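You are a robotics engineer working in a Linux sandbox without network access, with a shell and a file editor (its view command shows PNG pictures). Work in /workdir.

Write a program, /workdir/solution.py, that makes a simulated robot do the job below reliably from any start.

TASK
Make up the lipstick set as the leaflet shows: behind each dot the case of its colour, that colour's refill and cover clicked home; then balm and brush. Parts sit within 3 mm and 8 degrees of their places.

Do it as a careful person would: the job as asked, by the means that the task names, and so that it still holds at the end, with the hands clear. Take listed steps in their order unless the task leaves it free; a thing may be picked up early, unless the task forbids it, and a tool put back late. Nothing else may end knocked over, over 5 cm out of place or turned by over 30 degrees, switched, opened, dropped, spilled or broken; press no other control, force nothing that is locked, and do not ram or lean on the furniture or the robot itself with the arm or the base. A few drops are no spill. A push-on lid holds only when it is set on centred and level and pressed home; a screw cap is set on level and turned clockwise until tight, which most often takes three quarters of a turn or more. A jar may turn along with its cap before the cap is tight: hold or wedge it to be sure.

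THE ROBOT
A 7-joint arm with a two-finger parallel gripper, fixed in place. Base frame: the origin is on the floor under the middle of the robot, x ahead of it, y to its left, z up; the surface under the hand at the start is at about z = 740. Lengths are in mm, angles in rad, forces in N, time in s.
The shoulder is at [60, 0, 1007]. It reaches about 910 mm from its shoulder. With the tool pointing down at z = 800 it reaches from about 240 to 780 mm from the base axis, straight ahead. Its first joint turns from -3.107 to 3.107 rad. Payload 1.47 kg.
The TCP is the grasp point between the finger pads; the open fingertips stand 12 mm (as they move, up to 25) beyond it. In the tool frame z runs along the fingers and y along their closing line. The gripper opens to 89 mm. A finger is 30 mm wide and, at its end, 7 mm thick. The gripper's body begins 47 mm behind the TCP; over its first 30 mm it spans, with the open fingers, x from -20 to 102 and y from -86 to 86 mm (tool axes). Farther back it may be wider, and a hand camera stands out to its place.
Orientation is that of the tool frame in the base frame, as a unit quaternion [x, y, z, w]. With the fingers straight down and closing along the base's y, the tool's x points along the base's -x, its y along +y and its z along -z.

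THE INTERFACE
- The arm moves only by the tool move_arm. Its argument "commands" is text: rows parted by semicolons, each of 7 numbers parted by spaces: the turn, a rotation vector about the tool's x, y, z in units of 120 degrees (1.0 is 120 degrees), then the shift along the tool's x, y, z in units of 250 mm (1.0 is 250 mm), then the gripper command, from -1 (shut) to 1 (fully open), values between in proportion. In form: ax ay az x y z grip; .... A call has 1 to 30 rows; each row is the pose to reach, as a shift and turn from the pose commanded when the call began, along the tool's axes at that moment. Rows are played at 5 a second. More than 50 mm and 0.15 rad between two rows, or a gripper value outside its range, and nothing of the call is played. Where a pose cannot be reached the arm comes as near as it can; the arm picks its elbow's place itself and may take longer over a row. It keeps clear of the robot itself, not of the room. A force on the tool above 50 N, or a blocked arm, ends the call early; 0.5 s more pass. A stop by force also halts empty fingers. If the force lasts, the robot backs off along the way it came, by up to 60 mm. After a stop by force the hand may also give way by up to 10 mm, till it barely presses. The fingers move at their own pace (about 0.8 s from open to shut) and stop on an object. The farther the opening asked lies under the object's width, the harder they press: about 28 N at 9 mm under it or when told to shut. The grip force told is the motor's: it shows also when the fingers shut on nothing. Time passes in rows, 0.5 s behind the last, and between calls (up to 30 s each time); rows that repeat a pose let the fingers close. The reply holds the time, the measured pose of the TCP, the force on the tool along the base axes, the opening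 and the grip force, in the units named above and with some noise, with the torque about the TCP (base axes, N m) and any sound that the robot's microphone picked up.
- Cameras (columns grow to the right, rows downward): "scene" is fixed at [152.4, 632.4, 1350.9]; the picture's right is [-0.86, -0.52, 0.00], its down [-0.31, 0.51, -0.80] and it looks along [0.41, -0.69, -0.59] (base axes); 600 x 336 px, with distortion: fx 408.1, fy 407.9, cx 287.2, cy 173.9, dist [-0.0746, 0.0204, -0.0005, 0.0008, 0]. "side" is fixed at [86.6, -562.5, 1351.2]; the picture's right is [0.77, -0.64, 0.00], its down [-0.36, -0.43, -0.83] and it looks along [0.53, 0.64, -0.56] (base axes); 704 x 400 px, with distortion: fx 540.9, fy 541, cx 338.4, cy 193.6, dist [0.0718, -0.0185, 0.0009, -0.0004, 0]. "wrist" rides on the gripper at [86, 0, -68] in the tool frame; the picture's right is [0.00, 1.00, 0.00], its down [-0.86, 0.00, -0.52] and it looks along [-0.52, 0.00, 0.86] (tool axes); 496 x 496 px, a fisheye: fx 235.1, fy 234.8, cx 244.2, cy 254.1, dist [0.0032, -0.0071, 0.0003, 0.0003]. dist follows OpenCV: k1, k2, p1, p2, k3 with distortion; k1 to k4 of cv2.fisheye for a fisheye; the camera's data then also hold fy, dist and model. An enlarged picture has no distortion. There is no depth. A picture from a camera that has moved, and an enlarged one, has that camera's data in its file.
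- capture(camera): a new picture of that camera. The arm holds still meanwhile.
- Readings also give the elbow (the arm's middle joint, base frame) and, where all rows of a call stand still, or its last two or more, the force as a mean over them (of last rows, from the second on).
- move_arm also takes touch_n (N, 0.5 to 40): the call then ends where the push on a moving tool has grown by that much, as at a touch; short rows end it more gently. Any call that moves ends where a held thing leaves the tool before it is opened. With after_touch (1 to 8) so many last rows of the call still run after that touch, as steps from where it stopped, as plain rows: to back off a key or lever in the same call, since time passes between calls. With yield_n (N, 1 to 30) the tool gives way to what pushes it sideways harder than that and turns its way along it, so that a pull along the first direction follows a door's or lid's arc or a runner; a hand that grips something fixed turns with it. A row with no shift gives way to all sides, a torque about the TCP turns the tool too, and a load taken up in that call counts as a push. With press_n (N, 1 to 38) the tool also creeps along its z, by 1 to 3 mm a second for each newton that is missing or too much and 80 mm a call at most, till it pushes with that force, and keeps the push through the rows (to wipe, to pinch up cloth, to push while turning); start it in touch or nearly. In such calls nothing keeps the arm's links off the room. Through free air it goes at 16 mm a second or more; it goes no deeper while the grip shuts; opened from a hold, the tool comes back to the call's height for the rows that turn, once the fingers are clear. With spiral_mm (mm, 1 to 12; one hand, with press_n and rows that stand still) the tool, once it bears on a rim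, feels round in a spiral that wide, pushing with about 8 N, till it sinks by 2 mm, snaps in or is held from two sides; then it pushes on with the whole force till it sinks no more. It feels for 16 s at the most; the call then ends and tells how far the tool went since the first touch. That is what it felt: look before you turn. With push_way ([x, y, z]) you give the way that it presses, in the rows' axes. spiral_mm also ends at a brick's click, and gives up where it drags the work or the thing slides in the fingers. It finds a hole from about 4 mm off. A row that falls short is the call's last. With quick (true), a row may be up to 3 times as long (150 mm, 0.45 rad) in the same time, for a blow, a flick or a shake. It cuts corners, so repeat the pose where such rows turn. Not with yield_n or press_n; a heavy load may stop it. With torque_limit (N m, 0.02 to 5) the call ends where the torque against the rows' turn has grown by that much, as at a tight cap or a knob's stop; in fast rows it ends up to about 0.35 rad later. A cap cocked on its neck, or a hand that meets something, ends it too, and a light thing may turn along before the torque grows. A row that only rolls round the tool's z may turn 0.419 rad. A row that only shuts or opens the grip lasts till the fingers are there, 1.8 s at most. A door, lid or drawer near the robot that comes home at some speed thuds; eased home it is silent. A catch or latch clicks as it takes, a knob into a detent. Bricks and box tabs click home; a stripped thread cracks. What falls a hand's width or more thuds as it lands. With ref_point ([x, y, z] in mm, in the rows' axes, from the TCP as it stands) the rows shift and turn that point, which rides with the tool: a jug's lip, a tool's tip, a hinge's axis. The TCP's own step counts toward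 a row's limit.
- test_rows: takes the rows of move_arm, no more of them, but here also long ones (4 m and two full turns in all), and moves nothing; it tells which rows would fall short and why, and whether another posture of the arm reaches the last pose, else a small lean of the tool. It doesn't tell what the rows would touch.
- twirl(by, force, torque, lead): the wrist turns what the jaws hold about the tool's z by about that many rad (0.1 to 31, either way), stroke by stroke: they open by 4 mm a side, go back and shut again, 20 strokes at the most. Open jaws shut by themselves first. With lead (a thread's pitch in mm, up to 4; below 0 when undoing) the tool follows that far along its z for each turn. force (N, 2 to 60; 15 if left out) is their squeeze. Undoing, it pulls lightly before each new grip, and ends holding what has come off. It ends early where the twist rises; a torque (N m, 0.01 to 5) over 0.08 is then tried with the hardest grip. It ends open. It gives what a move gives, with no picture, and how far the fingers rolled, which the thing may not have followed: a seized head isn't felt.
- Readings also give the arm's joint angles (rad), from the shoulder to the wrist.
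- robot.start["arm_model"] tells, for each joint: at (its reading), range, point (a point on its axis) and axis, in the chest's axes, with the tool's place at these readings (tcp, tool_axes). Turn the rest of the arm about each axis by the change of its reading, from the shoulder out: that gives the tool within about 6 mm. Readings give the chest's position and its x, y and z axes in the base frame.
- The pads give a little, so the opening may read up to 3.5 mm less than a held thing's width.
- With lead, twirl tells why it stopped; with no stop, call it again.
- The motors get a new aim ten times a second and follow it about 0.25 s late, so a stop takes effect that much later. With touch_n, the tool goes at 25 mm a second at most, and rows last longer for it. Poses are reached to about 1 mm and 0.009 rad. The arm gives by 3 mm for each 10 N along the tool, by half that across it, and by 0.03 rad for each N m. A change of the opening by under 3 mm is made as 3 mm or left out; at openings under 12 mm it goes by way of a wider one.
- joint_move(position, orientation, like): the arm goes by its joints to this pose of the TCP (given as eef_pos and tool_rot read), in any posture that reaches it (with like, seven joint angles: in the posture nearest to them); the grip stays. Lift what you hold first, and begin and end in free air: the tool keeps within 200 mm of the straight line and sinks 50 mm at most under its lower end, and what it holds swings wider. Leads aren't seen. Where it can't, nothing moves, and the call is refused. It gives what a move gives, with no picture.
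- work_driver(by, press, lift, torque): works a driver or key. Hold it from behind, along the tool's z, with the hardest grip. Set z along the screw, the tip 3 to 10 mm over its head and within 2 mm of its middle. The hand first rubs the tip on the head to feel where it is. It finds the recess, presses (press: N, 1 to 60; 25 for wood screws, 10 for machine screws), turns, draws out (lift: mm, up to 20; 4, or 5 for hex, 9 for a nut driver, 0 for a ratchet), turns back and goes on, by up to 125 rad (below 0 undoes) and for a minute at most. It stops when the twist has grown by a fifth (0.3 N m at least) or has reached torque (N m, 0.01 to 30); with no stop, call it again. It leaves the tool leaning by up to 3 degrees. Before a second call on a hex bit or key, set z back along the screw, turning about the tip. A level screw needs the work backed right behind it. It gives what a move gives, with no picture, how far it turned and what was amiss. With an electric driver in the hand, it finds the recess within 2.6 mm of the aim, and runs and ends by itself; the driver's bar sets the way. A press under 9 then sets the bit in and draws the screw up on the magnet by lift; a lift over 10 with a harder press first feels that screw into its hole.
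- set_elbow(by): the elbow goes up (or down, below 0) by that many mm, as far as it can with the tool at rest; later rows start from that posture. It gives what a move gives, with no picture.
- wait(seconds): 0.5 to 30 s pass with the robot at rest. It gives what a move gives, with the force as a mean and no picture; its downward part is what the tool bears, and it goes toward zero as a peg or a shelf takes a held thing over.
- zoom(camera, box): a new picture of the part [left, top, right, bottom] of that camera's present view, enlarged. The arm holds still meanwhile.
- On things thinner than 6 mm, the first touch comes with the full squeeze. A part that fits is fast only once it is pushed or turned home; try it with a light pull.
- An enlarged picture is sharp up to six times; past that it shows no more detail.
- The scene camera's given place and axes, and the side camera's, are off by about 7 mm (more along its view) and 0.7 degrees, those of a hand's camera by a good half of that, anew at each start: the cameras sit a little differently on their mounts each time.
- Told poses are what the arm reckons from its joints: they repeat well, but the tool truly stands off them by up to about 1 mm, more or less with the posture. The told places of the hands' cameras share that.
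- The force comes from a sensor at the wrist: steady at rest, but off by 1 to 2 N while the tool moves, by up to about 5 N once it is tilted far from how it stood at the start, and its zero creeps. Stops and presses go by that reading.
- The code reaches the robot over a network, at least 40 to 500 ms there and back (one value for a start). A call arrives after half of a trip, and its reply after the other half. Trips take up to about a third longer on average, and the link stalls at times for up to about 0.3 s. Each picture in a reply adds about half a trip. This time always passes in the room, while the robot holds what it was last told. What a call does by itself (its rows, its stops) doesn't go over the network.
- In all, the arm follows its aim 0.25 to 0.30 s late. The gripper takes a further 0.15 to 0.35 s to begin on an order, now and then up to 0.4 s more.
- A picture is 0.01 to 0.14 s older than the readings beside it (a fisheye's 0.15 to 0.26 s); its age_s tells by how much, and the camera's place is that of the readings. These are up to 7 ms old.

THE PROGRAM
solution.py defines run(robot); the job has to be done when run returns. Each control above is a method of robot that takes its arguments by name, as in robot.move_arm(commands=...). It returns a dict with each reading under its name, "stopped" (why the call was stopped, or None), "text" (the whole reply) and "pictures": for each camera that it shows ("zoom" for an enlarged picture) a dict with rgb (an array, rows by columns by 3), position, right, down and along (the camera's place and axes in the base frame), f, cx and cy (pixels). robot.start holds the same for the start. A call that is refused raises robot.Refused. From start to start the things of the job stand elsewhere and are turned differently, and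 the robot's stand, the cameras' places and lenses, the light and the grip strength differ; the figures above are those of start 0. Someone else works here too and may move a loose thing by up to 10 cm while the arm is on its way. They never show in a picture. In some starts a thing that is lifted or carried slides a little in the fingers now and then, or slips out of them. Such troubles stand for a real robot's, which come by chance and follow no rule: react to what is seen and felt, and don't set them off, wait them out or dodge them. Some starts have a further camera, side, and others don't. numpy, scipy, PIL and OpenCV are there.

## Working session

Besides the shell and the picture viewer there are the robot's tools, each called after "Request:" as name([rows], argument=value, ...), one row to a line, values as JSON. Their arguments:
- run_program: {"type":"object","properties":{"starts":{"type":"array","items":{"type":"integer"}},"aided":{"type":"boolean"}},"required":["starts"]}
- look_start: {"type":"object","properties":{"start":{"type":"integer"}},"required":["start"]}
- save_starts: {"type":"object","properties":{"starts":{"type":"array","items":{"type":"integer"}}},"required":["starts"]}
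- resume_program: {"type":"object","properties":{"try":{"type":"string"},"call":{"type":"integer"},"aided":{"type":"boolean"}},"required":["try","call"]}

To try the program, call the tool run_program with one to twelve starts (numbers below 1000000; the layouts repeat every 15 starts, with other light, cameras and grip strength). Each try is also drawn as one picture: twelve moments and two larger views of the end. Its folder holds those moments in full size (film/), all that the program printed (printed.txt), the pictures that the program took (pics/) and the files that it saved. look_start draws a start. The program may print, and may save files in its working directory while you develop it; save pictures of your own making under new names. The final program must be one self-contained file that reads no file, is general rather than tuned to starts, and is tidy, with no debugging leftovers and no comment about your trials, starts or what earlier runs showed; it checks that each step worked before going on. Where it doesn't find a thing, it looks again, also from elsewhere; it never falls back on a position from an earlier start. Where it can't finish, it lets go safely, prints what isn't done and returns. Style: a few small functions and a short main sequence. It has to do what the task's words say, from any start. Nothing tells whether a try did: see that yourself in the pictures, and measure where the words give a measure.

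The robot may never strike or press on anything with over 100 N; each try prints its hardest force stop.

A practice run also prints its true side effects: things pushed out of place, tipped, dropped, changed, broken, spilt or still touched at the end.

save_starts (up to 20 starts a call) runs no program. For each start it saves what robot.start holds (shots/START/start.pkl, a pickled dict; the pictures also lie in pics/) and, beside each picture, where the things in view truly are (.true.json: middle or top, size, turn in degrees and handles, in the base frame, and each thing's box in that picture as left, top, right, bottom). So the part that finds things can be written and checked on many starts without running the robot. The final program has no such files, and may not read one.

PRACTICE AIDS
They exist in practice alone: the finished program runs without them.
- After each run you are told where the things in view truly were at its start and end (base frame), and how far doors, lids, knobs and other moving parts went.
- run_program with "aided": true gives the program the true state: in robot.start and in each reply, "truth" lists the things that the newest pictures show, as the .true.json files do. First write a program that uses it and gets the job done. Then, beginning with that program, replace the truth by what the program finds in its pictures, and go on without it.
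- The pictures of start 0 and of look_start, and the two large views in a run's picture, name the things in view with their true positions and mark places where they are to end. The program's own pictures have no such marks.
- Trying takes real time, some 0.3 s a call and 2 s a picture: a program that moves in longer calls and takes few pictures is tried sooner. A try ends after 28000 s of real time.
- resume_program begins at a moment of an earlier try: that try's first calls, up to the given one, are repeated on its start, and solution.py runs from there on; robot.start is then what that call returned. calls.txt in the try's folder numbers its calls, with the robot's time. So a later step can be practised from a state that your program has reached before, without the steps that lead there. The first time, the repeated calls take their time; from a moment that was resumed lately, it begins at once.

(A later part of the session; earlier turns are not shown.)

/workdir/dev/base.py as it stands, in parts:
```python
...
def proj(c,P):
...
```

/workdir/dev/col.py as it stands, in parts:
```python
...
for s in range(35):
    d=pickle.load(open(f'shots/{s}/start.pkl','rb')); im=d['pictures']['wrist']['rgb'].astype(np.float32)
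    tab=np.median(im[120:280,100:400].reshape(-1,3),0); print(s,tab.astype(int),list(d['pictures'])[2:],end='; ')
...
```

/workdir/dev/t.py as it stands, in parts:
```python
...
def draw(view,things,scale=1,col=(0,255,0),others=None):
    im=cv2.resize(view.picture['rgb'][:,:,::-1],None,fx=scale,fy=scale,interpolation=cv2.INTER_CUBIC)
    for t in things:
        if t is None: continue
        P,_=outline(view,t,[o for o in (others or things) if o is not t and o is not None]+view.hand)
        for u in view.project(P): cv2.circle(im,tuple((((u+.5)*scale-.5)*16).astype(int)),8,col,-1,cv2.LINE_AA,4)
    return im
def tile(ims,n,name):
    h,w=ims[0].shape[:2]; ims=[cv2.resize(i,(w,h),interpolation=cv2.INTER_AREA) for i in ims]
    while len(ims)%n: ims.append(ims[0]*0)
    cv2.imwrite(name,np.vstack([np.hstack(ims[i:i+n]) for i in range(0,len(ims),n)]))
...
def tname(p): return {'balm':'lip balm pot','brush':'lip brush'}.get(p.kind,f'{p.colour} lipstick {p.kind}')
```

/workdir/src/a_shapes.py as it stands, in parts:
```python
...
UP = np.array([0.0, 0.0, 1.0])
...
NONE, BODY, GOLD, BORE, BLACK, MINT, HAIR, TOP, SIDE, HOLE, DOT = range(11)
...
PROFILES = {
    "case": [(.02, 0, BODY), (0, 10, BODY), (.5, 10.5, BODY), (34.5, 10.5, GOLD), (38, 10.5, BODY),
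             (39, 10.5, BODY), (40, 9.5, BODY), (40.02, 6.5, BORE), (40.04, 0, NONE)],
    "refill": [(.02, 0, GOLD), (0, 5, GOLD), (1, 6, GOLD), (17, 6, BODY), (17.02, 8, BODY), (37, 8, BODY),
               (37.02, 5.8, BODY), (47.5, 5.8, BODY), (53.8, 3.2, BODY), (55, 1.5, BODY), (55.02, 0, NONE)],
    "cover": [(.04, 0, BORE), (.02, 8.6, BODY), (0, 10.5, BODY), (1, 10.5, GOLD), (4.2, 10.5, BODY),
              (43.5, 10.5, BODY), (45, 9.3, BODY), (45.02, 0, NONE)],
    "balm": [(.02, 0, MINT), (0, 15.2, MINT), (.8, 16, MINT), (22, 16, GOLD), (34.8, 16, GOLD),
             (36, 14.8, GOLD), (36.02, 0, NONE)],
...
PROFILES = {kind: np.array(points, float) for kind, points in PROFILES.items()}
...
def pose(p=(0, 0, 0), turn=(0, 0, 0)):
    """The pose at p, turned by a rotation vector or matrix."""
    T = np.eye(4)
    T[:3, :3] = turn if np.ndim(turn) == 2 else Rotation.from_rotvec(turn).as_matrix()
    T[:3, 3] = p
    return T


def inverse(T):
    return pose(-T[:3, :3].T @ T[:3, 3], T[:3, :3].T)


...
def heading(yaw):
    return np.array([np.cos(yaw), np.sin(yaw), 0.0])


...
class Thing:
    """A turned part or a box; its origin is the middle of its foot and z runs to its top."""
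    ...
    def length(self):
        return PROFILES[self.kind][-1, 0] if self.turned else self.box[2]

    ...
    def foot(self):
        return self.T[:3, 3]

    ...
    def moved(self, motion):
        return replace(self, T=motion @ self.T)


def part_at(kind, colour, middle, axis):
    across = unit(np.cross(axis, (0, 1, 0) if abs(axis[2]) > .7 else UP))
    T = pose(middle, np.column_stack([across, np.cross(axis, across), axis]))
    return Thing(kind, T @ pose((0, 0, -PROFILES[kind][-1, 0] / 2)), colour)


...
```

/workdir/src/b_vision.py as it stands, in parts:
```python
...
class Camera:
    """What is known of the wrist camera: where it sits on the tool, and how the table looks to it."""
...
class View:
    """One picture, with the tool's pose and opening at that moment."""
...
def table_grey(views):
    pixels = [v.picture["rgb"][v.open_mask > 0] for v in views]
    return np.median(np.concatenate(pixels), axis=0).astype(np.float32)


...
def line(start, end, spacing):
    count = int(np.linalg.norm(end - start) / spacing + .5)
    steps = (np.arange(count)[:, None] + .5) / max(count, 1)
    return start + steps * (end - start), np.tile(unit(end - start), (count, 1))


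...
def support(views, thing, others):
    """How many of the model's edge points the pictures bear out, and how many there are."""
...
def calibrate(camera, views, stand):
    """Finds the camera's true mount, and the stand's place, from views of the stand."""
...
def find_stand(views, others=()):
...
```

View /workdir/start0/pics/000_scene.png

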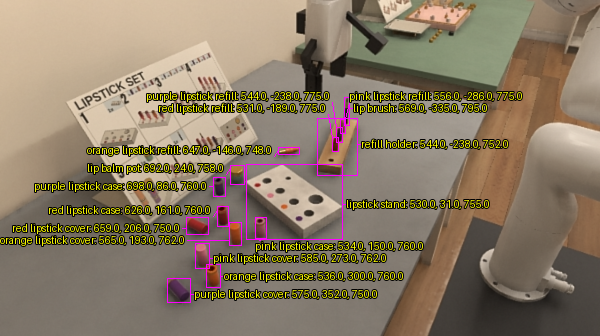

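View /workdir/start0/pics/000_side.png

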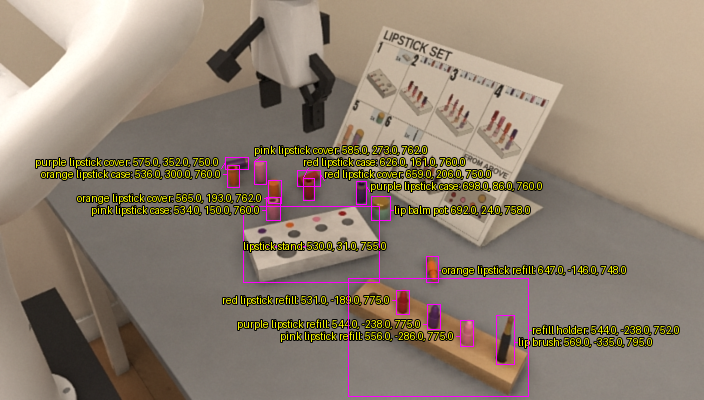

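```bash
cd /workdir && ls runs shots dev v | head -150; python3 -c "
import pickle,json
s=pickle.load(open('shots/6/start.pkl','rb'))
print({k:v for k,v in s.items() if k not in ('pictures',)})
"; cat shots/6/pics/*scene*.true.json | head -c 2500
```

```text
dev:
base.py
cal0.npy
cal1.npy
col.py
e1.py
e2.py
e3.py
e4.py
m1.py
m2.py
m3.py
portrait.py
t.py
t1.py
t2.py
w10.pkl
w14.pkl
w17.pkl
w33.pkl
w4.pkl
w6.pkl

runs:
002_start0
003_start0
004_start0
005_start0
006_start0
008_start10
008_start14
008_start17
008_start33
008_start4
008_start6

shots:
0
1
10
11
12
13
14
15
16
17
18
19
2
20
21
22
23
24
25
26
27
28
29
3
30
31
32
33
34
4
5
6
7
8
9

v:
a.png
b.png
col.png
sc0.png
sc1.png
sc2.png
si0.png
si1.png
si2.png
wr0.png
wr1.png
wr2.png
{'stopped': None, 'text': 'clock: 0.0\neef_pos: [466.6, 259.5, 987.6]\ntool_rot: [0.002, 1.0, 0.0, 0.0]\nforce: [0.0, 0.0, 0.0]\ntorque: [0.0, 0.0, 0.0]\nfinger_gap: 88.8\ngripper_force: 0.1\njoint angles: [0.408, 0.03, 0.161, 1.946, -0.005, 1.166, -2.566]\nelbow: [111.9, 32.1, 1298.1]\nchest position: [0.1, 0.0, 1007.0]\nchest axes: [[1.0, 0.0, 0.0], [0.0, 1.0, 0.0], [0.0, 0.0, 1.0]]', 'clock': 0.0, 'eef_pos': [466.6, 259.5, 987.6], 'tool_rot': [0.002, 1.0, 0.0, 0.0], 'force': [0.0, 0.0, 0.0], 'torque': [0.0, 0.0, 0.0], 'finger_gap': 88.8, 'gripper_force': 0.1, 'joint angles': [0.408, 0.03, 0.161, 1.946, -0.005, 1.166, -2.566], 'elbow': [111.9, 32.1, 1298.1], 'chest position': [0.1, 0.0, 1007.0], 'chest axes': [[1.0, 0.0, 0.0], [0.0, 1.0, 0.0], [0.0, 0.0, 1.0]], 'arm_model': {'at': [0.40911, 0.02985, 0.16109, 1.94674, -0.00524, 1.16571, -2.56616], 'range': [[-3.05433, 3.05433], [-2.02458, 2.05949], [-3.05433, 3.05433], [-0.05236, 3.15905], [-3.05433, 3.05433], [-1.65806, 3.10669], [-3.05433, 3.05433]], 'point': [[60.0, 0.0, 0.0], [60.0, 0.0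, 0.0], [68.0, 3.5, 292.9], [112.2, 31.8, 291.3], [402.7, 218.4, 227.5], [402.7, 218.4, 227.5], [466.6, 259.5, 130.5]], 'axis': [[0.0, 0.0, 1.0], [-0.3977, 0.9175, 0.0], [0.0273, 0.0118, 0.9996], [-0.5397, 0.8419, 0.0048], [0.7726, 0.4975, -0.3943], [-0.5414, 0.8408, 0.0], [-0.0002, -0.0002, -1.0]], 'slides': [False, False, False, False, False, False, False], 'tcp': [466.6, 259.5, -19.3], 'tool_axes': [[-1.0, 0.0034, 0.0002], [0.0034, 1.0, -0.0002], [-0.0002, -0.0002, -1.0]]}}
{"time_s": 0.0, "things": [{"name": "lipstick stand", "centre": [552.0, -47.0, 755.0], "size": [210.0, 110.0, 30.0], "yaw": -57.0, "tilt": 0, "foot_top_z": [740.0, 770.0], "box": [217, 170, 309, 221]}, {"name": "red lipstick case", "centre": [483.0, 129.0, 760.0], "size": [21.0, 21.0, 40.0], "yaw": -99.0, "tilt": 0, "foot_top_z": [740.0, 780.0], "box": [206, 161, 215, 177]}, {"name": "pink lipstick case", "centre": [537.0, 151.0, 760.0], "size": [21.0, 21.0, 40.0], "yaw": -121.0, "tilt": 0, "foot_top_z": [740.0, 780.0], "box": [221, 152, 229, 168]}, {"name": "orange lipstick case", "centre": [463.0, 282.0, 760.0], "size": [21.0, 21.0, 40.0], "yaw": -71.0, "tilt": 0, "foot_top_z": [740.0, 780.0], "box": [180, 140, 189, 155]}, {"name": "purple lipstick case", "centre": [625.0, 126.0, 760.0], "size": [21.0, 21.0, 40.0], "yaw": -60.0, "tilt": 0, "foot_top_z": [740.0, 780.0], "box": [252, 149, 259, 163]}, {"name": "lip brush", "centre": [688.0, -408.0, 795.0], "size": [12.0, 12.0, 101.0], "yaw": -93.0, "tilt": 0, "foot_top_z": [745.0, 846.0], "box": [400, 226, 410, 258]}, {"name": "lip balm pot", "centre": [692.0, -14.0, 758.0], "size": [32.0, 32.0, 36.0], "yaw": 107.0, "tilt": 0, "foot_top_z": [740.0, 776.0], "box": [296, 163, 307, 181]}, {"name": "red lipstick refill", "centre": [696.0, -258.0, 775.0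], "size": [16.0, 16.0, 55.0], "yaw": -93.0, "tilt": 0, "foot_top_z": [747.0, 802.0], "box": [357, 204, 365, 219]}, {"name": "red lipstick cover", "centre": [718.0, 208.0, 762.0], "size": [21.0, 21.0, 45.0], "yaw": -90.0, "tilt": 0, "foot_top_z": [740.0, 785.0], "box": [266, 129, 272, 144]}, {"name": "pink lipstick refill", "centre": [721.0, -500.0, 748.0], "size": [16.0, 16.0, 55.0], "yaw": 161.0, "tilt": 90, "foot_top_z": [740.0, 756.0], "box": [431, 277, 457, 288]}, {"name": "pink lipstick cover", "centre": [562.0, 277.0, 762.0], "size": [21.0, 21.0, 45.0], "yaw": -121.0, "tilt": 0, "foot_top_z": [740.0, 785.0], "box": [211, 131, 218, 147]}, {"name": "orange lipstick refill", "centre": [699.0, -209.0, 775.0], "size": [16.0, 16.0, 55.0], "yaw": -93.0, "tilt": 0, "foot_top_z": [747.0, 802.0], "box": [345, 193, 352, 208]}, {"name": "orange lipstick cover", "centre": [735.0, 87.0, 762.0], "size": [21.0, 21.0, 45.0], "yaw": -101.0, "tilt": 0, "foot_top_z": [740.0, 785.0], "box": [291, 143, 299, 160]}, {"name": "purple lipstick refill", "centre": [694.0, -308.0, 775.0], "size": [16.0, 16.0, 55.0], "yaw": -93.0, "tilt": 0, "foot_top_z": [747.0, 802.0], "box": [370, 21
```

```bash
cd /workdir && cat dev/e3.py | head -70; cat > dev/lay.py <<'E'
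import json,glob,pickle
L={}
for s in range(35):
    d=L.setdefault(s%15,{})
    for f in glob.glob(f'shots/{s}/pics/*.true.json'):
        for t in json.load(open(f))['things']: d.setdefault(t['name'],t)
pickle.dump(L,open('dev/layouts.pkl','wb'))
for k,d in L.items():
    print(k,len(d),[(n[:7],d[n]['centre'][:2],d[n]['yaw']) for n in d if n in('leaflet','lipstick stand','refill holder')], [n for n in d if 'lip' not in n and n not in ('leaflet','refill holder')])
print(L[0].get('leaflet'))
E
python3 dev/lay.py
```

```text
import sys
def cap(a,tag):
    r=a.r.capture(camera='wrist'); c=r['pictures']['wrist']
    a.log.append((tag,a.p,a.R,a.st['finger_gap'],c)); return c
def run(robot):
    sys.stdout=open('out.txt','w',buffering=1)
    a=Arm(robot); D=np.radians
    a.st=robot.joint_move(position=[480,0,1040],orientation=list(Rot.from_matrix(orient(0)).as_quat()),like=[0,0,0,1.8,0,1.3,0])
    a.go([480,100,900],quiet=True); print(a.p)
    for ax in range(3):
        o=[]
        for k in (1,1,1,1,-1,-1,-1,-1):
            d=np.zeros(3); d[ax]=.3*k/250
            a.st=robot.move_arm(commands='0 0 0 %f %f %f 1'%tuple(d)); o.append(a.p)
        print(np.array(o).T)
    print(robot.wait(seconds=1)['eef_pos'], robot.wait(seconds=1)['eef_pos'])
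    Rs=Rot.from_rotvec([0,0,D(160.32)]).as_matrix(); S=np.array([529.7,31.7,770])
    def fine(p,R):
        a.go(p,R,quiet=True); a.go(p,R,quiet=True); a.go(p,R)
    def snd(): print('   ',a.st['clock'],[l for l in a.st['text'].split('\n')[10:] if not l.startswith('chest') and not l.startswith('joints')],{k:v for k,v in a.st.items() if 'sound' in k or 'hear' in k})
    for tag,xy,z0,tip,w,hole,top in (('case',(534,150),740,24,21,(-25,-14),770),('refill',(556.5,-286),747,20.5,16,(-25,-14),795),('cover',(585,273),740,18,21,(-25,-14),833),('balm',(692,24),740,23,32,(50,28),770),('brush',(569.3,-334.7),745,45,12,(-50,30),770)):
        print('==',tag)
        R=orient(D(-90 if tag=='balm' else 15))
        a.go([*xy,920],R,gap=w+14,quiet=True); a.go([*xy,z0+tip+25+40],quiet=True)
        fine([*xy,z0+tip+25],R); a.go(gap=w-9,hold=4); 
        a.go([*xy,920],quiet=True)
        H=S+Rs@[*hole,0]; R=orient(D(70 if hole[1]<0 else -110)); a.go([*H[:2],920],R,quiet=True)
        fine([*H[:2],top+tip+25+6],R); c=cap(a,tag); zoom_at(a,'wrist',c,a.p-[0,0,30],38)
        a.go([*H[:2],760],touch_n=3,step=10); snd()
        if tag in('refill','cover'):
            for f in (6,10,15,20,25):
                a.go(press_n=f,hold=5); snd()
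        else:
            a.go(press_n=6,hold=3,spiral_mm=3); snd()
        a.go(a.p+[0,0,.5],gap=w+10,hold=3); a.go(a.p+[0,0,35],quiet=True); c=cap(a,tag+'done'); zoom_at(a,'wrist',c,np.array([*H[:2],top+15]),45)
        a.go([*H[:2],920],quiet=True)
    pickle.dump(a.log,open('log.pkl','wb'))
0 16 [('lipstic', [530.0, 31.0], 160.0), ('refill ', [544.0, -238.0], -75.0)] []
1 16 [('lipstic', [458.0, -12.0], 97.0), ('refill ', [632.0, -179.0], -104.0)] []
2 15 [('lipstic', [587.0, 92.0], -14.0)] []
3 16 [('lipstic', [451.0, 17.0], -15.0), ('refill ', [474.0, -252.0], -105.0)] []
4 15 [('lipstic', [499.0, 4.0], 166.0)] []
5 17 [('lipstic', [522.0, -114.0], -167.0), ('leaflet', [799.0, -177.0], -94.0), ('refill ', [583.0, -371.0], -102.0)] []
6 15 [('lipstic', [552.0, -47.0], -57.0)] []
7 16 [('lipstic', [408.0, -135.0], -89.0), ('refill ', [580.0, -75.0], -68.0)] []
8 17 [('lipstic', [447.0, -128.0], 112.0), ('leaflet', [794.0, 11.0], -90.0), ('refill ', [578.0, -391.0], -68.0)] []
9 15 [('lipstic', [566.0, -97.0], -152.0)] []
10 16 [('lipstic', [634.0, 73.0], 130.0), ('refill ', [661.0, -220.0], -98.0)] []
11 16 [('lipstic', [434.0, 33.0], 12.0), ('refill ', [562.0, -227.0], -82.0)] []
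12 16 [('lipstic', [496.0, 7.0], -4.0), ('refill ', [546.0, -206.0], -124.0)] []
13 15 [('lipstic', [458.0, -10.0], 173.0)] []
14 16 [('lipstic', [418.0, 59.0], -114.0), ('refill ', [655.0, -393.0], -93.0)] []
None
```

```bash
cd /workdir && cat dev/portrait.py | head -40; python3 -c "
import pickle
for r in ('005','006'):
    L=pickle.load(open(f'runs/{r}_start0/log.pkl','rb'))
    L=L if isinstance(L,list) else L[0]
    for i,l in enumerate(L): print(r,i,l[0],l[1],l[3],l[4].get('model'),round(l[4]['f']))
"
```

```text
import sys; sys.path.insert(0,'dev')
from base import *
L=pickle.load(open('runs/005_start0/log.pkl','rb'))
out=[]
for i in (0,1,2,4):
    tag,p,R,g,c=L[i]
    ax=0 if i<2 else 1
    sc=3 if i!=1 else 1.5
    U,Z=np.meshgrid((np.arange(720)-360)/sc,(np.arange(600)-500)/sc-(0 if i!=1 else 30))
    Q=np.zeros(U.shape+(3,)); Q[...,ax]=U; Q[...,2]=Z
    uv=proj(c,p+Q.reshape(-1,3)@R.T).reshape(600,720,2).astype(np.float32)
    im=cv2.remap(c['rgb'][:,:,::-1].copy(),uv[...,0],uv[...,1],cv2.INTER_CUBIC)
    im=(255*(im/255.)**.6).astype(np.uint8)
    st=20 if i!=1 else 40
    for u in range(-240,241,st):
        x=int(360+u*sc); cv2.line(im,(x,0),(x,599),(0,160,0),1); cv2.putText(im,str(u),(x+2,595),0,.4,(255,0,0))
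    for z in range(-360,41,st):
        y=int(500+(z+(0 if i!=1 else 30))*sc); cv2.line(im,(0,y),(719,y),(0,160,0),1); cv2.putText(im,str(z),(2,y-2),0,.4,(255,0,0))
    out.append(im)
cv2.imwrite('v/a.png',np.vstack([np.hstack(out[:2]),np.hstack(out[2:])]))
ims=[cv2.resize(l[4]['rgb'],(400,400))[:,:,::-1] for l in L[17:]]
z=ims[1::2]+[ims[0]]
cv2.imwrite('v/b.png',np.vstack([np.hstack(z[:4]),np.hstack(z[4:])]))
005 0 side [ 421.3 -200.7  931. ] 21.1 None 1286
005 1 side [ 421.3 -200.7  931. ] 21.1 None 973
005 2 side [ 420.1 -200.3  929.6] 21.1 None 1286
005 3 side [ 420.1 -200.3  929.6] 21.1 None 973
005 4 side [ 419.6 -199.2  930.1] 45.3 None 1286
005 5 stand [529.7  31.6 890. ] 88.7 fisheye 235
005 6 wrist [529.7  31.6 890. ] 88.7 None 307
005 7 stand [530.3  30.7 890.2] 88.7 fisheye 235
005 8 wrist [530.3  30.7 890.2] 88.7 None 306
005 9 stand [530.1  31.1 890. ] 88.7 fisheye 235
005 10 wrist [530.1  31.1 890. ] 88.7 None 301
005 11 stand [529.8  30.5 890. ] 88.7 fisheye 235
005 12 wrist [529.8  30.5 890. ] 88.7 None 346
005 13 stand [530.   31.7 870.5] 88.7 fisheye 235
005 14 wrist [530.   31.7 870.5] 88.7 None 116
005 15 stand [530.1  31.  829.3] 88.7 fisheye 235
005 16 wrist [530.1  31.  829.3] 88.7 None 116
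005 17 case [534.7 150.  820.1] 45.0 fisheye 235
005 18 wrist [534.7 150.  820.1] 45.0 None 1056
005 19 cover [584.3 273.3 821.9] 45.0 fisheye 235
005 20 wrist [584.3 273.3 821.9] 45.0 None 1053
005 21 lcover [575.1 352.4 809.4] 45.0 fisheye 235
005 22 wrist [575.1 352.4 809.4] 45.0 None 1051
005 23 balm [692.5  22.  818.2] 45.0 fisheye 235
005 24 wrist [692.5  22.  818.2] 45.0 None 1048
005 25 lrefill [ 647.3 -146.2  807.4] 45.0 fisheye 235
005 26 wrist [ 647.3 -146.2  807.4] 45.0 None 1048
005 27 refill [ 531.2 -189.4  835.2] 45.0 fisheye 235
005 28 wrist [ 531.2 -189.4  835.2] 45.0 None 1057
005 29 brush [ 569.  -334.6  880.5] 45.0 fisheye 235
005 30 wrist [ 569.  -334.6  880.5] 45.0 None 699
006 0 case [557.9  36.5 825.6] 20.8 fisheye 235
006 1 wrist [557.9  36.5 825.6] 20.8 None 771
006 2 casedone [559.6  37.9 836.9] 30.7 fisheye 235
006 3 wrist [559.6  37.9 836.9] 30.7 None 755
006 4 refill [560.2  36.2 852.7] 11.2 fisheye 235
006 5 wrist [560.2  36.2 852.7] 11.2 None 771
006 6 refilldone [560.4  36.4 873.7] 25.7 fisheye 235
006 7 wrist [560.4  36.4 873.7] 25.7 None 821
006 8 cover [557.4  36.5 882.8] 20.8 fisheye 235
006 9 wrist [557.4  36.5 882.8] 20.8 None 768
006 10 coverdone [557.6  36.6 843.2] 30.7 fisheye 235
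006 11 wrist [557.6  36.6 843.2] 30.7 None 421
006 12 balm [473.7  22.2 824.3] 31.6 fisheye 235
006 13 wrist [473.7  22.2 824.3] 31.6 None 763
006 14 balmdone [469.1  22.9 831.7] 41.5 fisheye 235
006 15 wrist [469.1  22.9 831.7] 41.5 None 719
006 16 brush [569.1 -11.8 850.2] 12.1 fisheye 235
006 17 wrist [569.1 -11.8 850.2] 12.1 None 764
006 18 brushdone [565.4 -15.8 849.1] 21.7 fisheye 235
006 19 wrist [565.4 -15.8 849.1] 21.7 None 820
```

```bash
cd /workdir && cat > dev/t3.py <<'E'
exec(open('/workdir/dev/t.py').read())
L=pickle.load(open('runs/005_start0/log.pkl','rb'))
cam=Camera(NOMINAL_MOUNT.copy())
V={i:View(l[4],pose(l[1],l[2]),l[3],cam) for i,l in enumerate(L) if i>=5}
cam.grey=table_grey([V[5],V[7]])
S=[V[i] for i in (5,7,9,11,13,15)]
st=find_stand(S); st=calibrate(cam,[V[i] for i in range(5,17)],st); print(st.foot, (inverse(NOMINAL_MOUNT)@cam.mount)[:3,3])
pickle.dump((cam.mount,cam.grey,st.T),open('dev/c0.pkl','wb'))
T=pickle.load(open('dev/layouts.pkl','rb'))[0]
out=[]
for i,(k,c) in zip(range(18,31,2),[('case','pink'),('cover','pink'),('cover','purple'),('balm',''),('refill','orange'),('refill','red'),('brush','')]):
    t=T[tname(Thing(k,None,c))]; ax=UP if t['tilt']<45 else -heading(np.radians(t['yaw']))
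    p=part_at(k,c,np.array(t['centre']),ax)
    if not p.lying: p=p.moved(pose(UP*(t['foot_top_z'][0]-p.foot[2])))
    else: p=p.moved(pose(UP*(TABLE+p.radius-p.foot[2])))
    q=fit([V[i]],p,[],(3,3,0,0,0,.1*p.lying),(2,1,.6)); print(k,q.middle-p.middle,support([V[i]],q,[]))
    out.append(draw(V[i],[q],1.4))
tile(out[:6],3,'v/a.png'); tile(out[6:],1,'v/b.png')
E
python3 dev/t3.py
```

```text
[529.79  31.52 740.  ] [-1.45  2.47 -4.07]
case [-1.05  0.12  0.  ] (np.float32(187.94113), 209)
cover [-0.48  0.07  0.  ] (np.float32(179.0), 195)
cover [0.02 0.06 0.  ] (np.float32(174.49123), 190)
balm [ 0.59 -0.25  0.  ] (np.float32(114.86189), 183)
refill [-0.15 -0.16  0.  ] (np.float32(146.0), 151)
refill [-0.1  -0.71  0.  ] (np.float32(99.0), 126)
brush [0.13 0.35 0.  ] (np.float32(179.0), 218)
```

View /workdir/v/a.png

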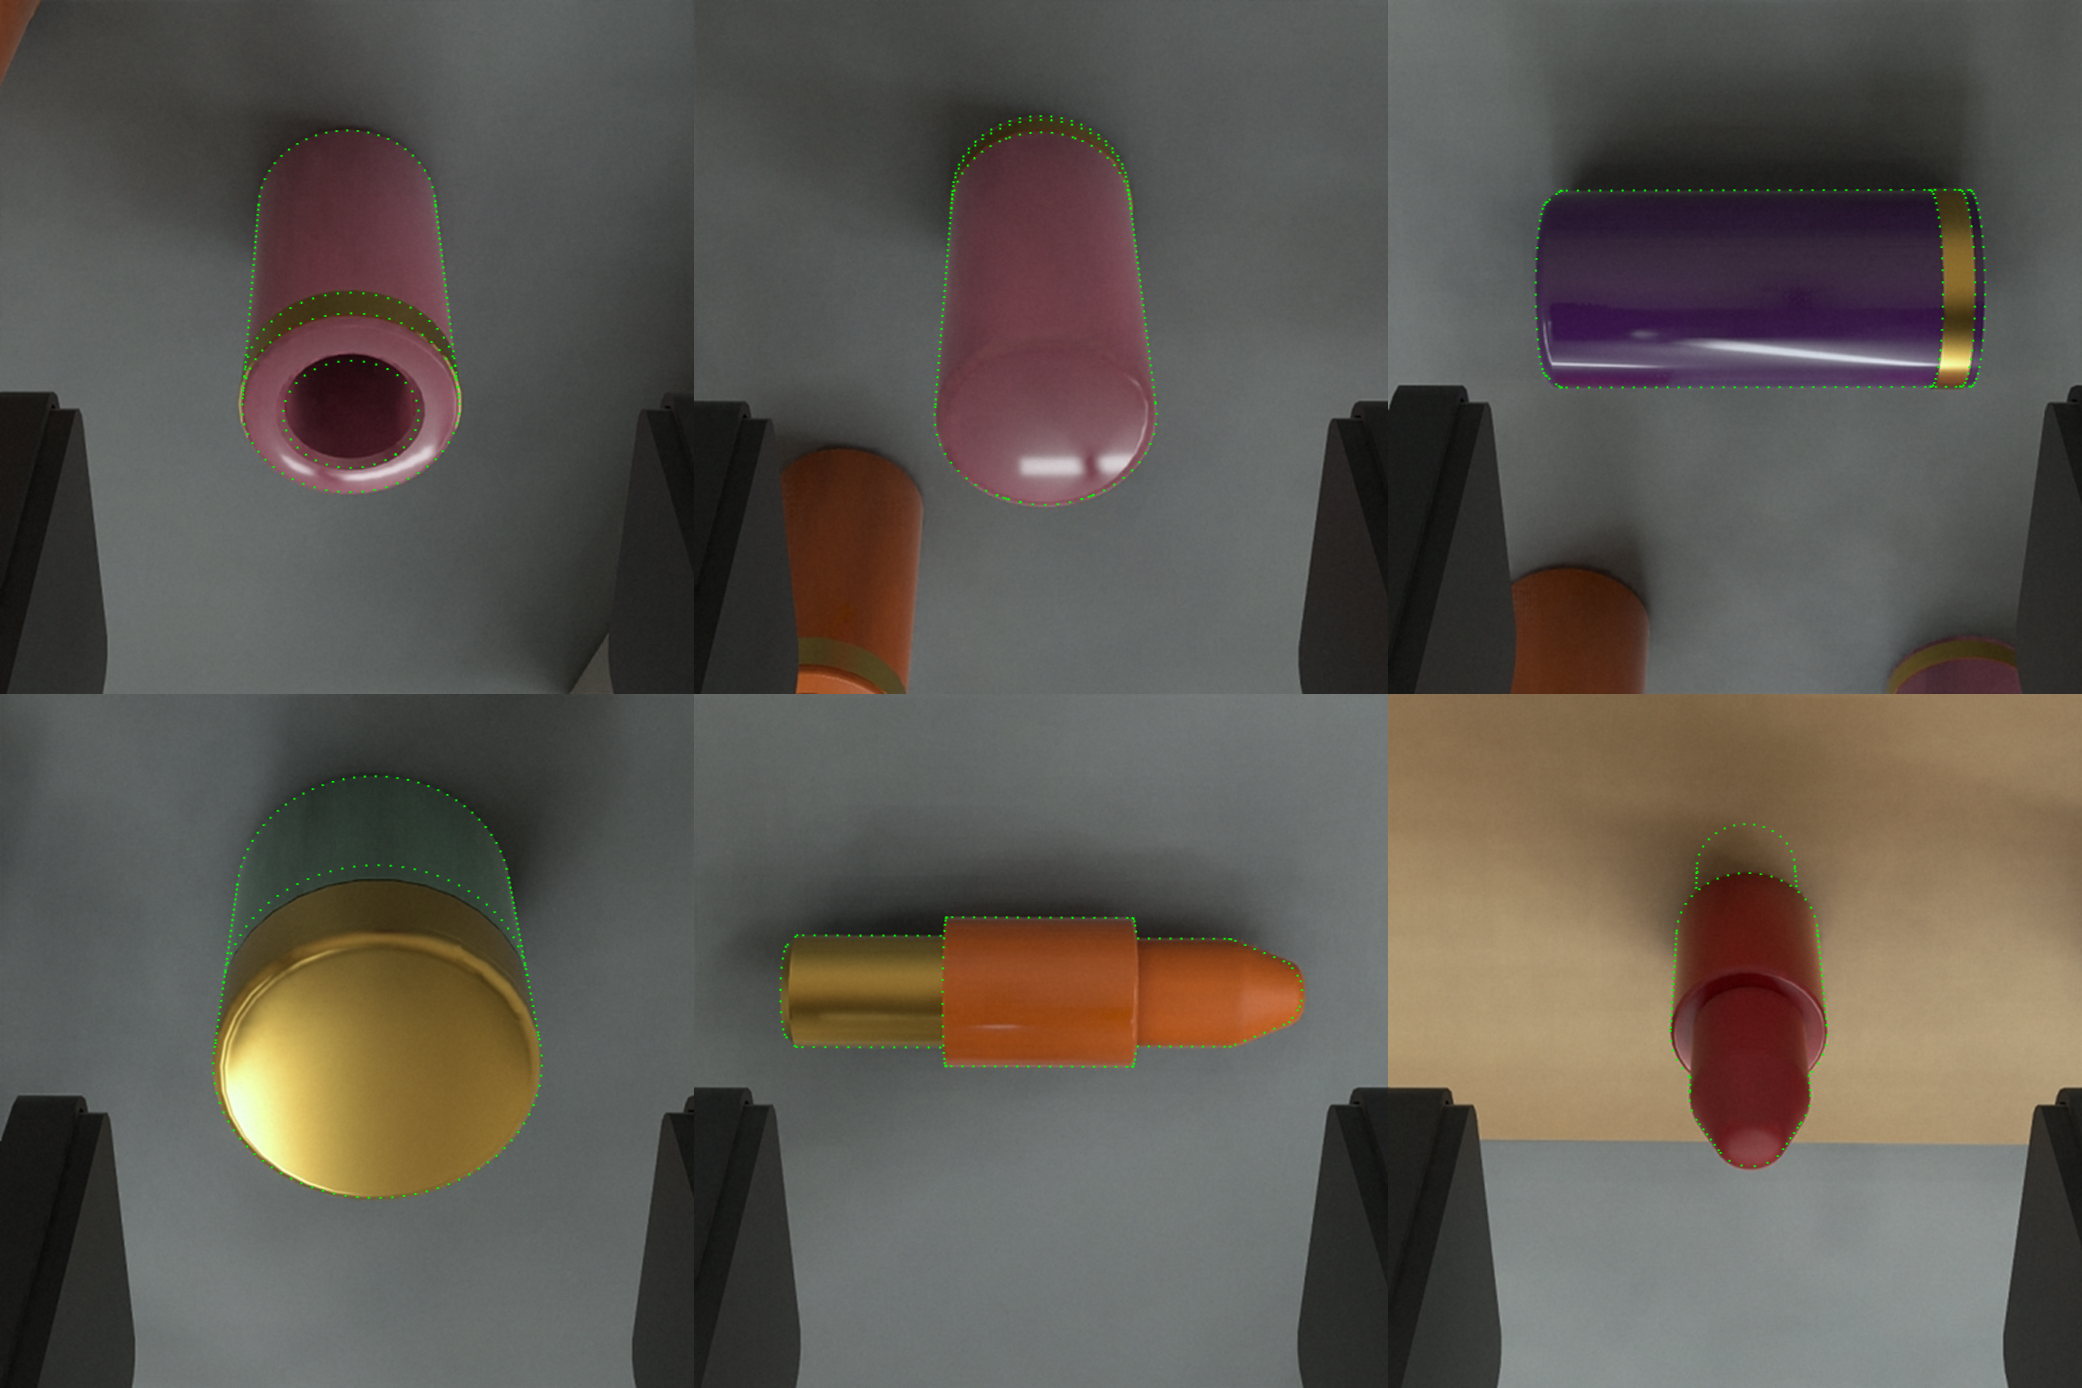

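```bash
cd /workdir && python3 - <<'E'
import re
s=open('src/a_shapes.py').read()
s=s.replace('''(39, 10.5, BODY), (40, 9.5, BODY), (40.02, 6.5, BORE), (40.04, 0, NONE)],''','''(39, 10.5, BODY), (39.98, 9.5, BODY), (40, 7.9, BODY), (38.5, 6.4, BORE), (38.48, 0, NONE)],''')
s=s.replace("(22, 16, GOLD)","(24, 16, GOLD)")
s=s.replace("return PROFILES[self.kind][-1, 0] if self.turned","return PROFILES[self.kind][:, 0].max() if self.turned")
s=s.replace("-PROFILES[kind][-1, 0] / 2","-PROFILES[kind][:, 0].max() / 2")
open('src/a_shapes.py','w').write(s)
E
cat >> dev/t3.py <<'E'
L=pickle.load(open('runs/006_start0/log.pkl','rb')); out=out[:1]+out[6:]
for i,k,c,tip in ((1,'case','pink',24),(9,'cover','pink',18),(13,'balm','',23),(17,'brush','',45)):
    l=L[i]; v=View(l[4],pose(l[1],l[2]),l[3],cam)
    p=Thing(k,pose(l[1]-UP*(25+tip)),c)
    q=fit([v],p,[],(3,3,.5,0,0,0),(3,2,1,.6)); s2=fit([v],st,[q],(2,2,1,0,0,0),(2,1,.6))
    print(k,q.foot-p.foot,support([v],q,[]),s2.foot-st.foot,support([v],s2,[q]))
    out.append(draw(v,[q,s2],1.2))
tile([cv2.resize(o,(560,560),interpolation=cv2.INTER_AREA) for o in out],3,'v/a.png')
E
python3 dev/t3.py
```

```text
[529.79  31.52 740.  ] [-1.45  2.47 -4.07]
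case [-1.14  0.12  0.  ] (np.float32(200.9372), 207)
cover [-0.48  0.07  0.  ] (np.float32(179.0), 195)
cover [0.02 0.06 0.  ] (np.float32(174.49123), 190)
balm [ 0.58 -0.29  0.  ] (np.float32(127.78499), 181)
refill [-0.15 -0.16  0.  ] (np.float32(146.0), 151)
refill [-0.1  -0.71  0.  ] (np.float32(99.0), 126)
brush [0.13 0.35 0.  ] (np.float32(179.0), 218)
case [ 0.05 -0.81  0.54] (np.float32(132.96056), 153) [ 0.37 -0.22  0.26] (np.float32(57.0), 57)
cover [ 0.23 -0.26  0.26] (np.float32(112.0), 122) [ 0.41 -0.48  0.07] (np.float32(57.83252), 76)
balm [-0.09  1.11  0.11] (np.float32(112.2879), 143) [ 0.   -0.42  0.32] (np.float32(50.910263), 54)
brush [ 1.18  3.21 -0.01] (np.float32(81.56053), 125) [-1.06  0.33  0.19] (np.float32(45.73298), 56)
```

View /workdir/v/a.png

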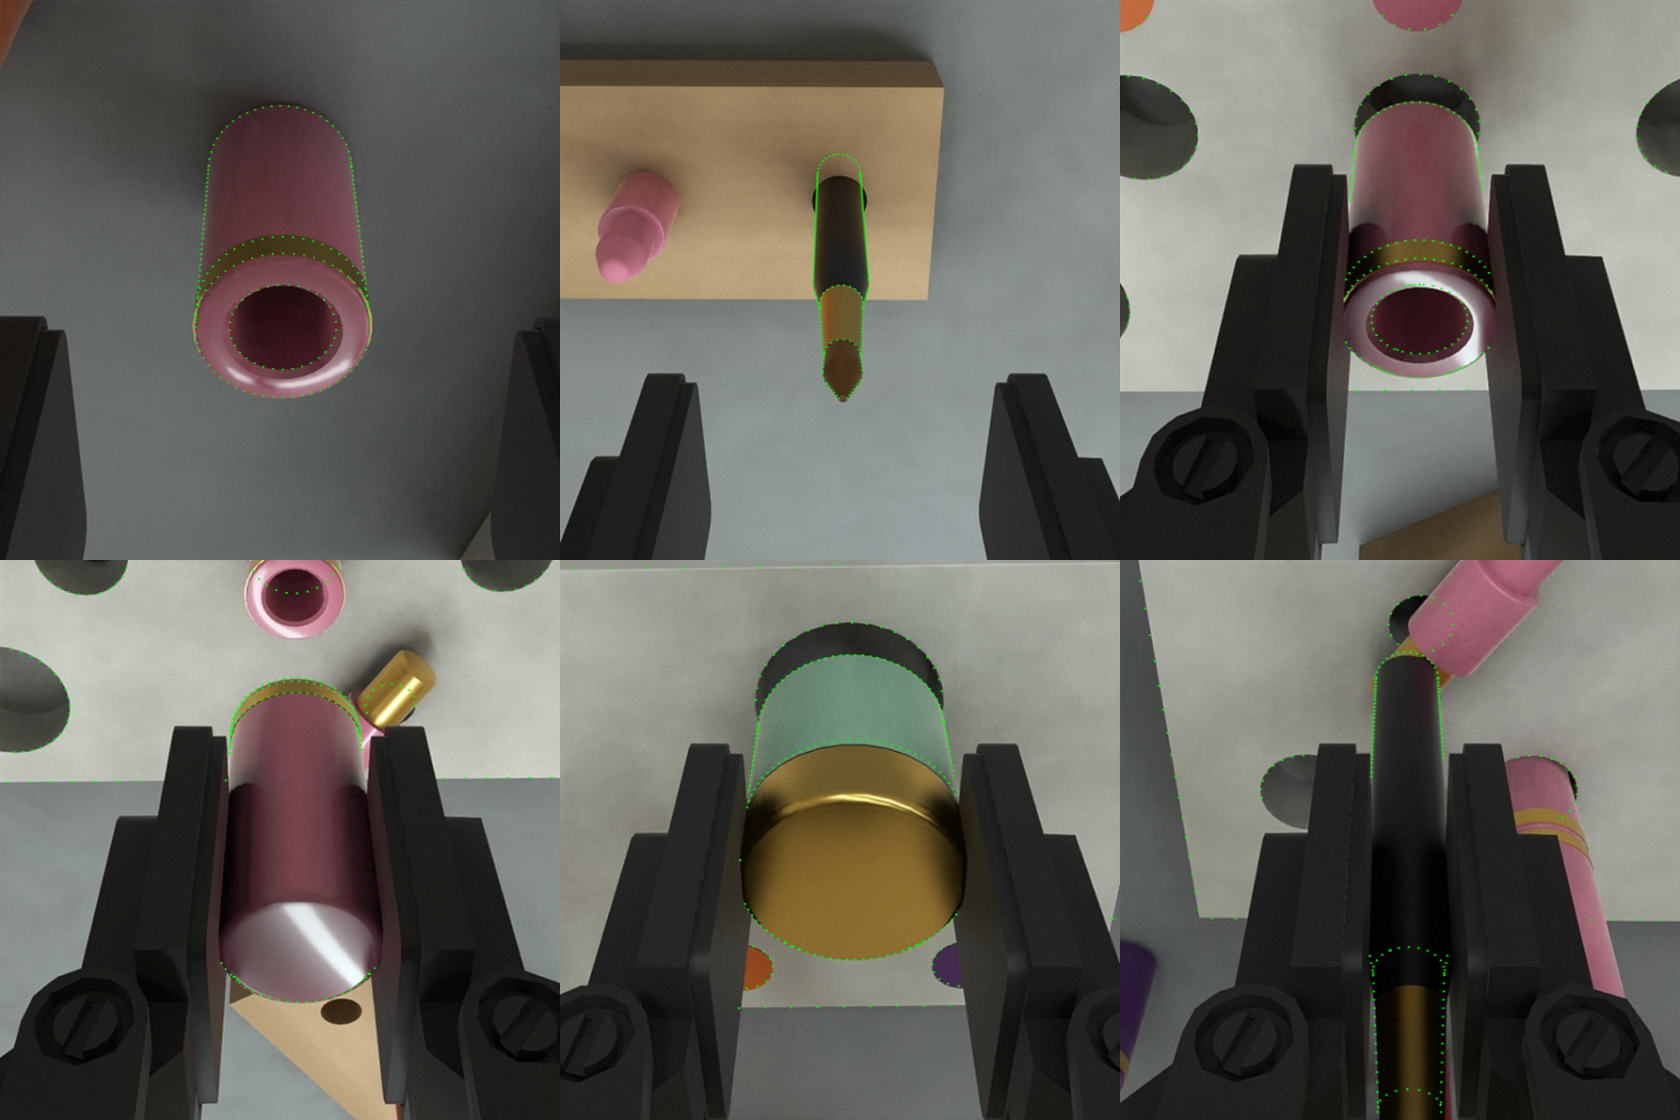

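```bash
cd /workdir && cat > dev/m4.py <<'E'
import pickle,json,glob,numpy as np,cv2,sys
sys.path.insert(0,'dev')
from base import proj
zs=set();ch=[];ims=[];st=[]
for s in range(35):
    d=pickle.load(open(f'shots/{s}/start.pkl','rb')); ch.append(d['chest position']); st.append(d['eef_pos'])
    for t in json.load(open(glob.glob(f'shots/{s}/pics/*scene*.true.json')[0]))['things']:
        if 'stand' in t['name']: zs.add(t['foot_top_z'][0])
    if s in (0,2,5,6,9,14):
        c=d['pictures']['scene']; X,Y=np.meshgrid(np.arange(100,1200,2.5),np.arange(800,-800,-2.5))
        uv=proj(c,np.stack([X,Y,0*X+740],-1).reshape(-1,3)).reshape(*X.shape,2).astype(np.float32)
        im=cv2.remap(c['rgb'][:,:,::-1].copy(),uv[...,0],uv[...,1],cv2.INTER_LINEAR)
        for x in range(200,1200,100): cv2.line(im,(int((x-100)/2.5),0),(int((x-100)/2.5),640),(0,200,0),1); cv2.putText(im,str(x//100),(int((x-100)/2.5)+2,12),0,.4,(0,0,255))
        for y in range(-600,800,200): cv2.putText(im,str(y),(0,int((800-y)/2.5)),0,.4,(0,0,255))
        ims.append(im)
print(zs,np.min(ch,0),np.max(ch,0),np.min(st,0),np.max(st,0))
cv2.imwrite('v/a.png',np.vstack([np.hstack(ims[:3]),np.hstack(ims[3:])]))
E
python3 dev/m4.py; grep -h -i -m3 -E "touch|stopp" runs/006_start0/out.txt | cut -c1-330
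```

```text
{740.0} [  -0.3   -0.2 1006.8] [   0.2    0.2 1007.2] [ 279.  -414.1  987.6] [ 502.   386.7 1090.5]
go [557.95  36.46 760.  ] -> [557.8  36.4 801.2] ang [-0.09 -0.07  0.16] q [-0.045, 0.342, 0.12, 2.122, -0.058, 0.677, -1.112] F [0.8, -0.5, 0.6] gap 20.8 24.7 stopped in row 4: the force on the tool changed by as much as was asked; the commanded pose now lies on the row's line, as far along as the tool got []
    54.4 ["stopped in row 4: the force on the tool changed by as much as was asked; the commanded pose now lies on the row's line, as far along as the tool got"] {}
go [557.8  36.4 801.2] -> [559.2  37.8 801.3] ang [-0.23  0.53 -0.32] q [-0.04, 0.351, 0.119, 2.107, -0.065, 0.695, -1.1] F [-0.9, -0.7, 0.8] gap 20.8 24.5 stopped in row 4: it sank and bears again, or is held from two sides; the commanded pose is now the measured one []
```

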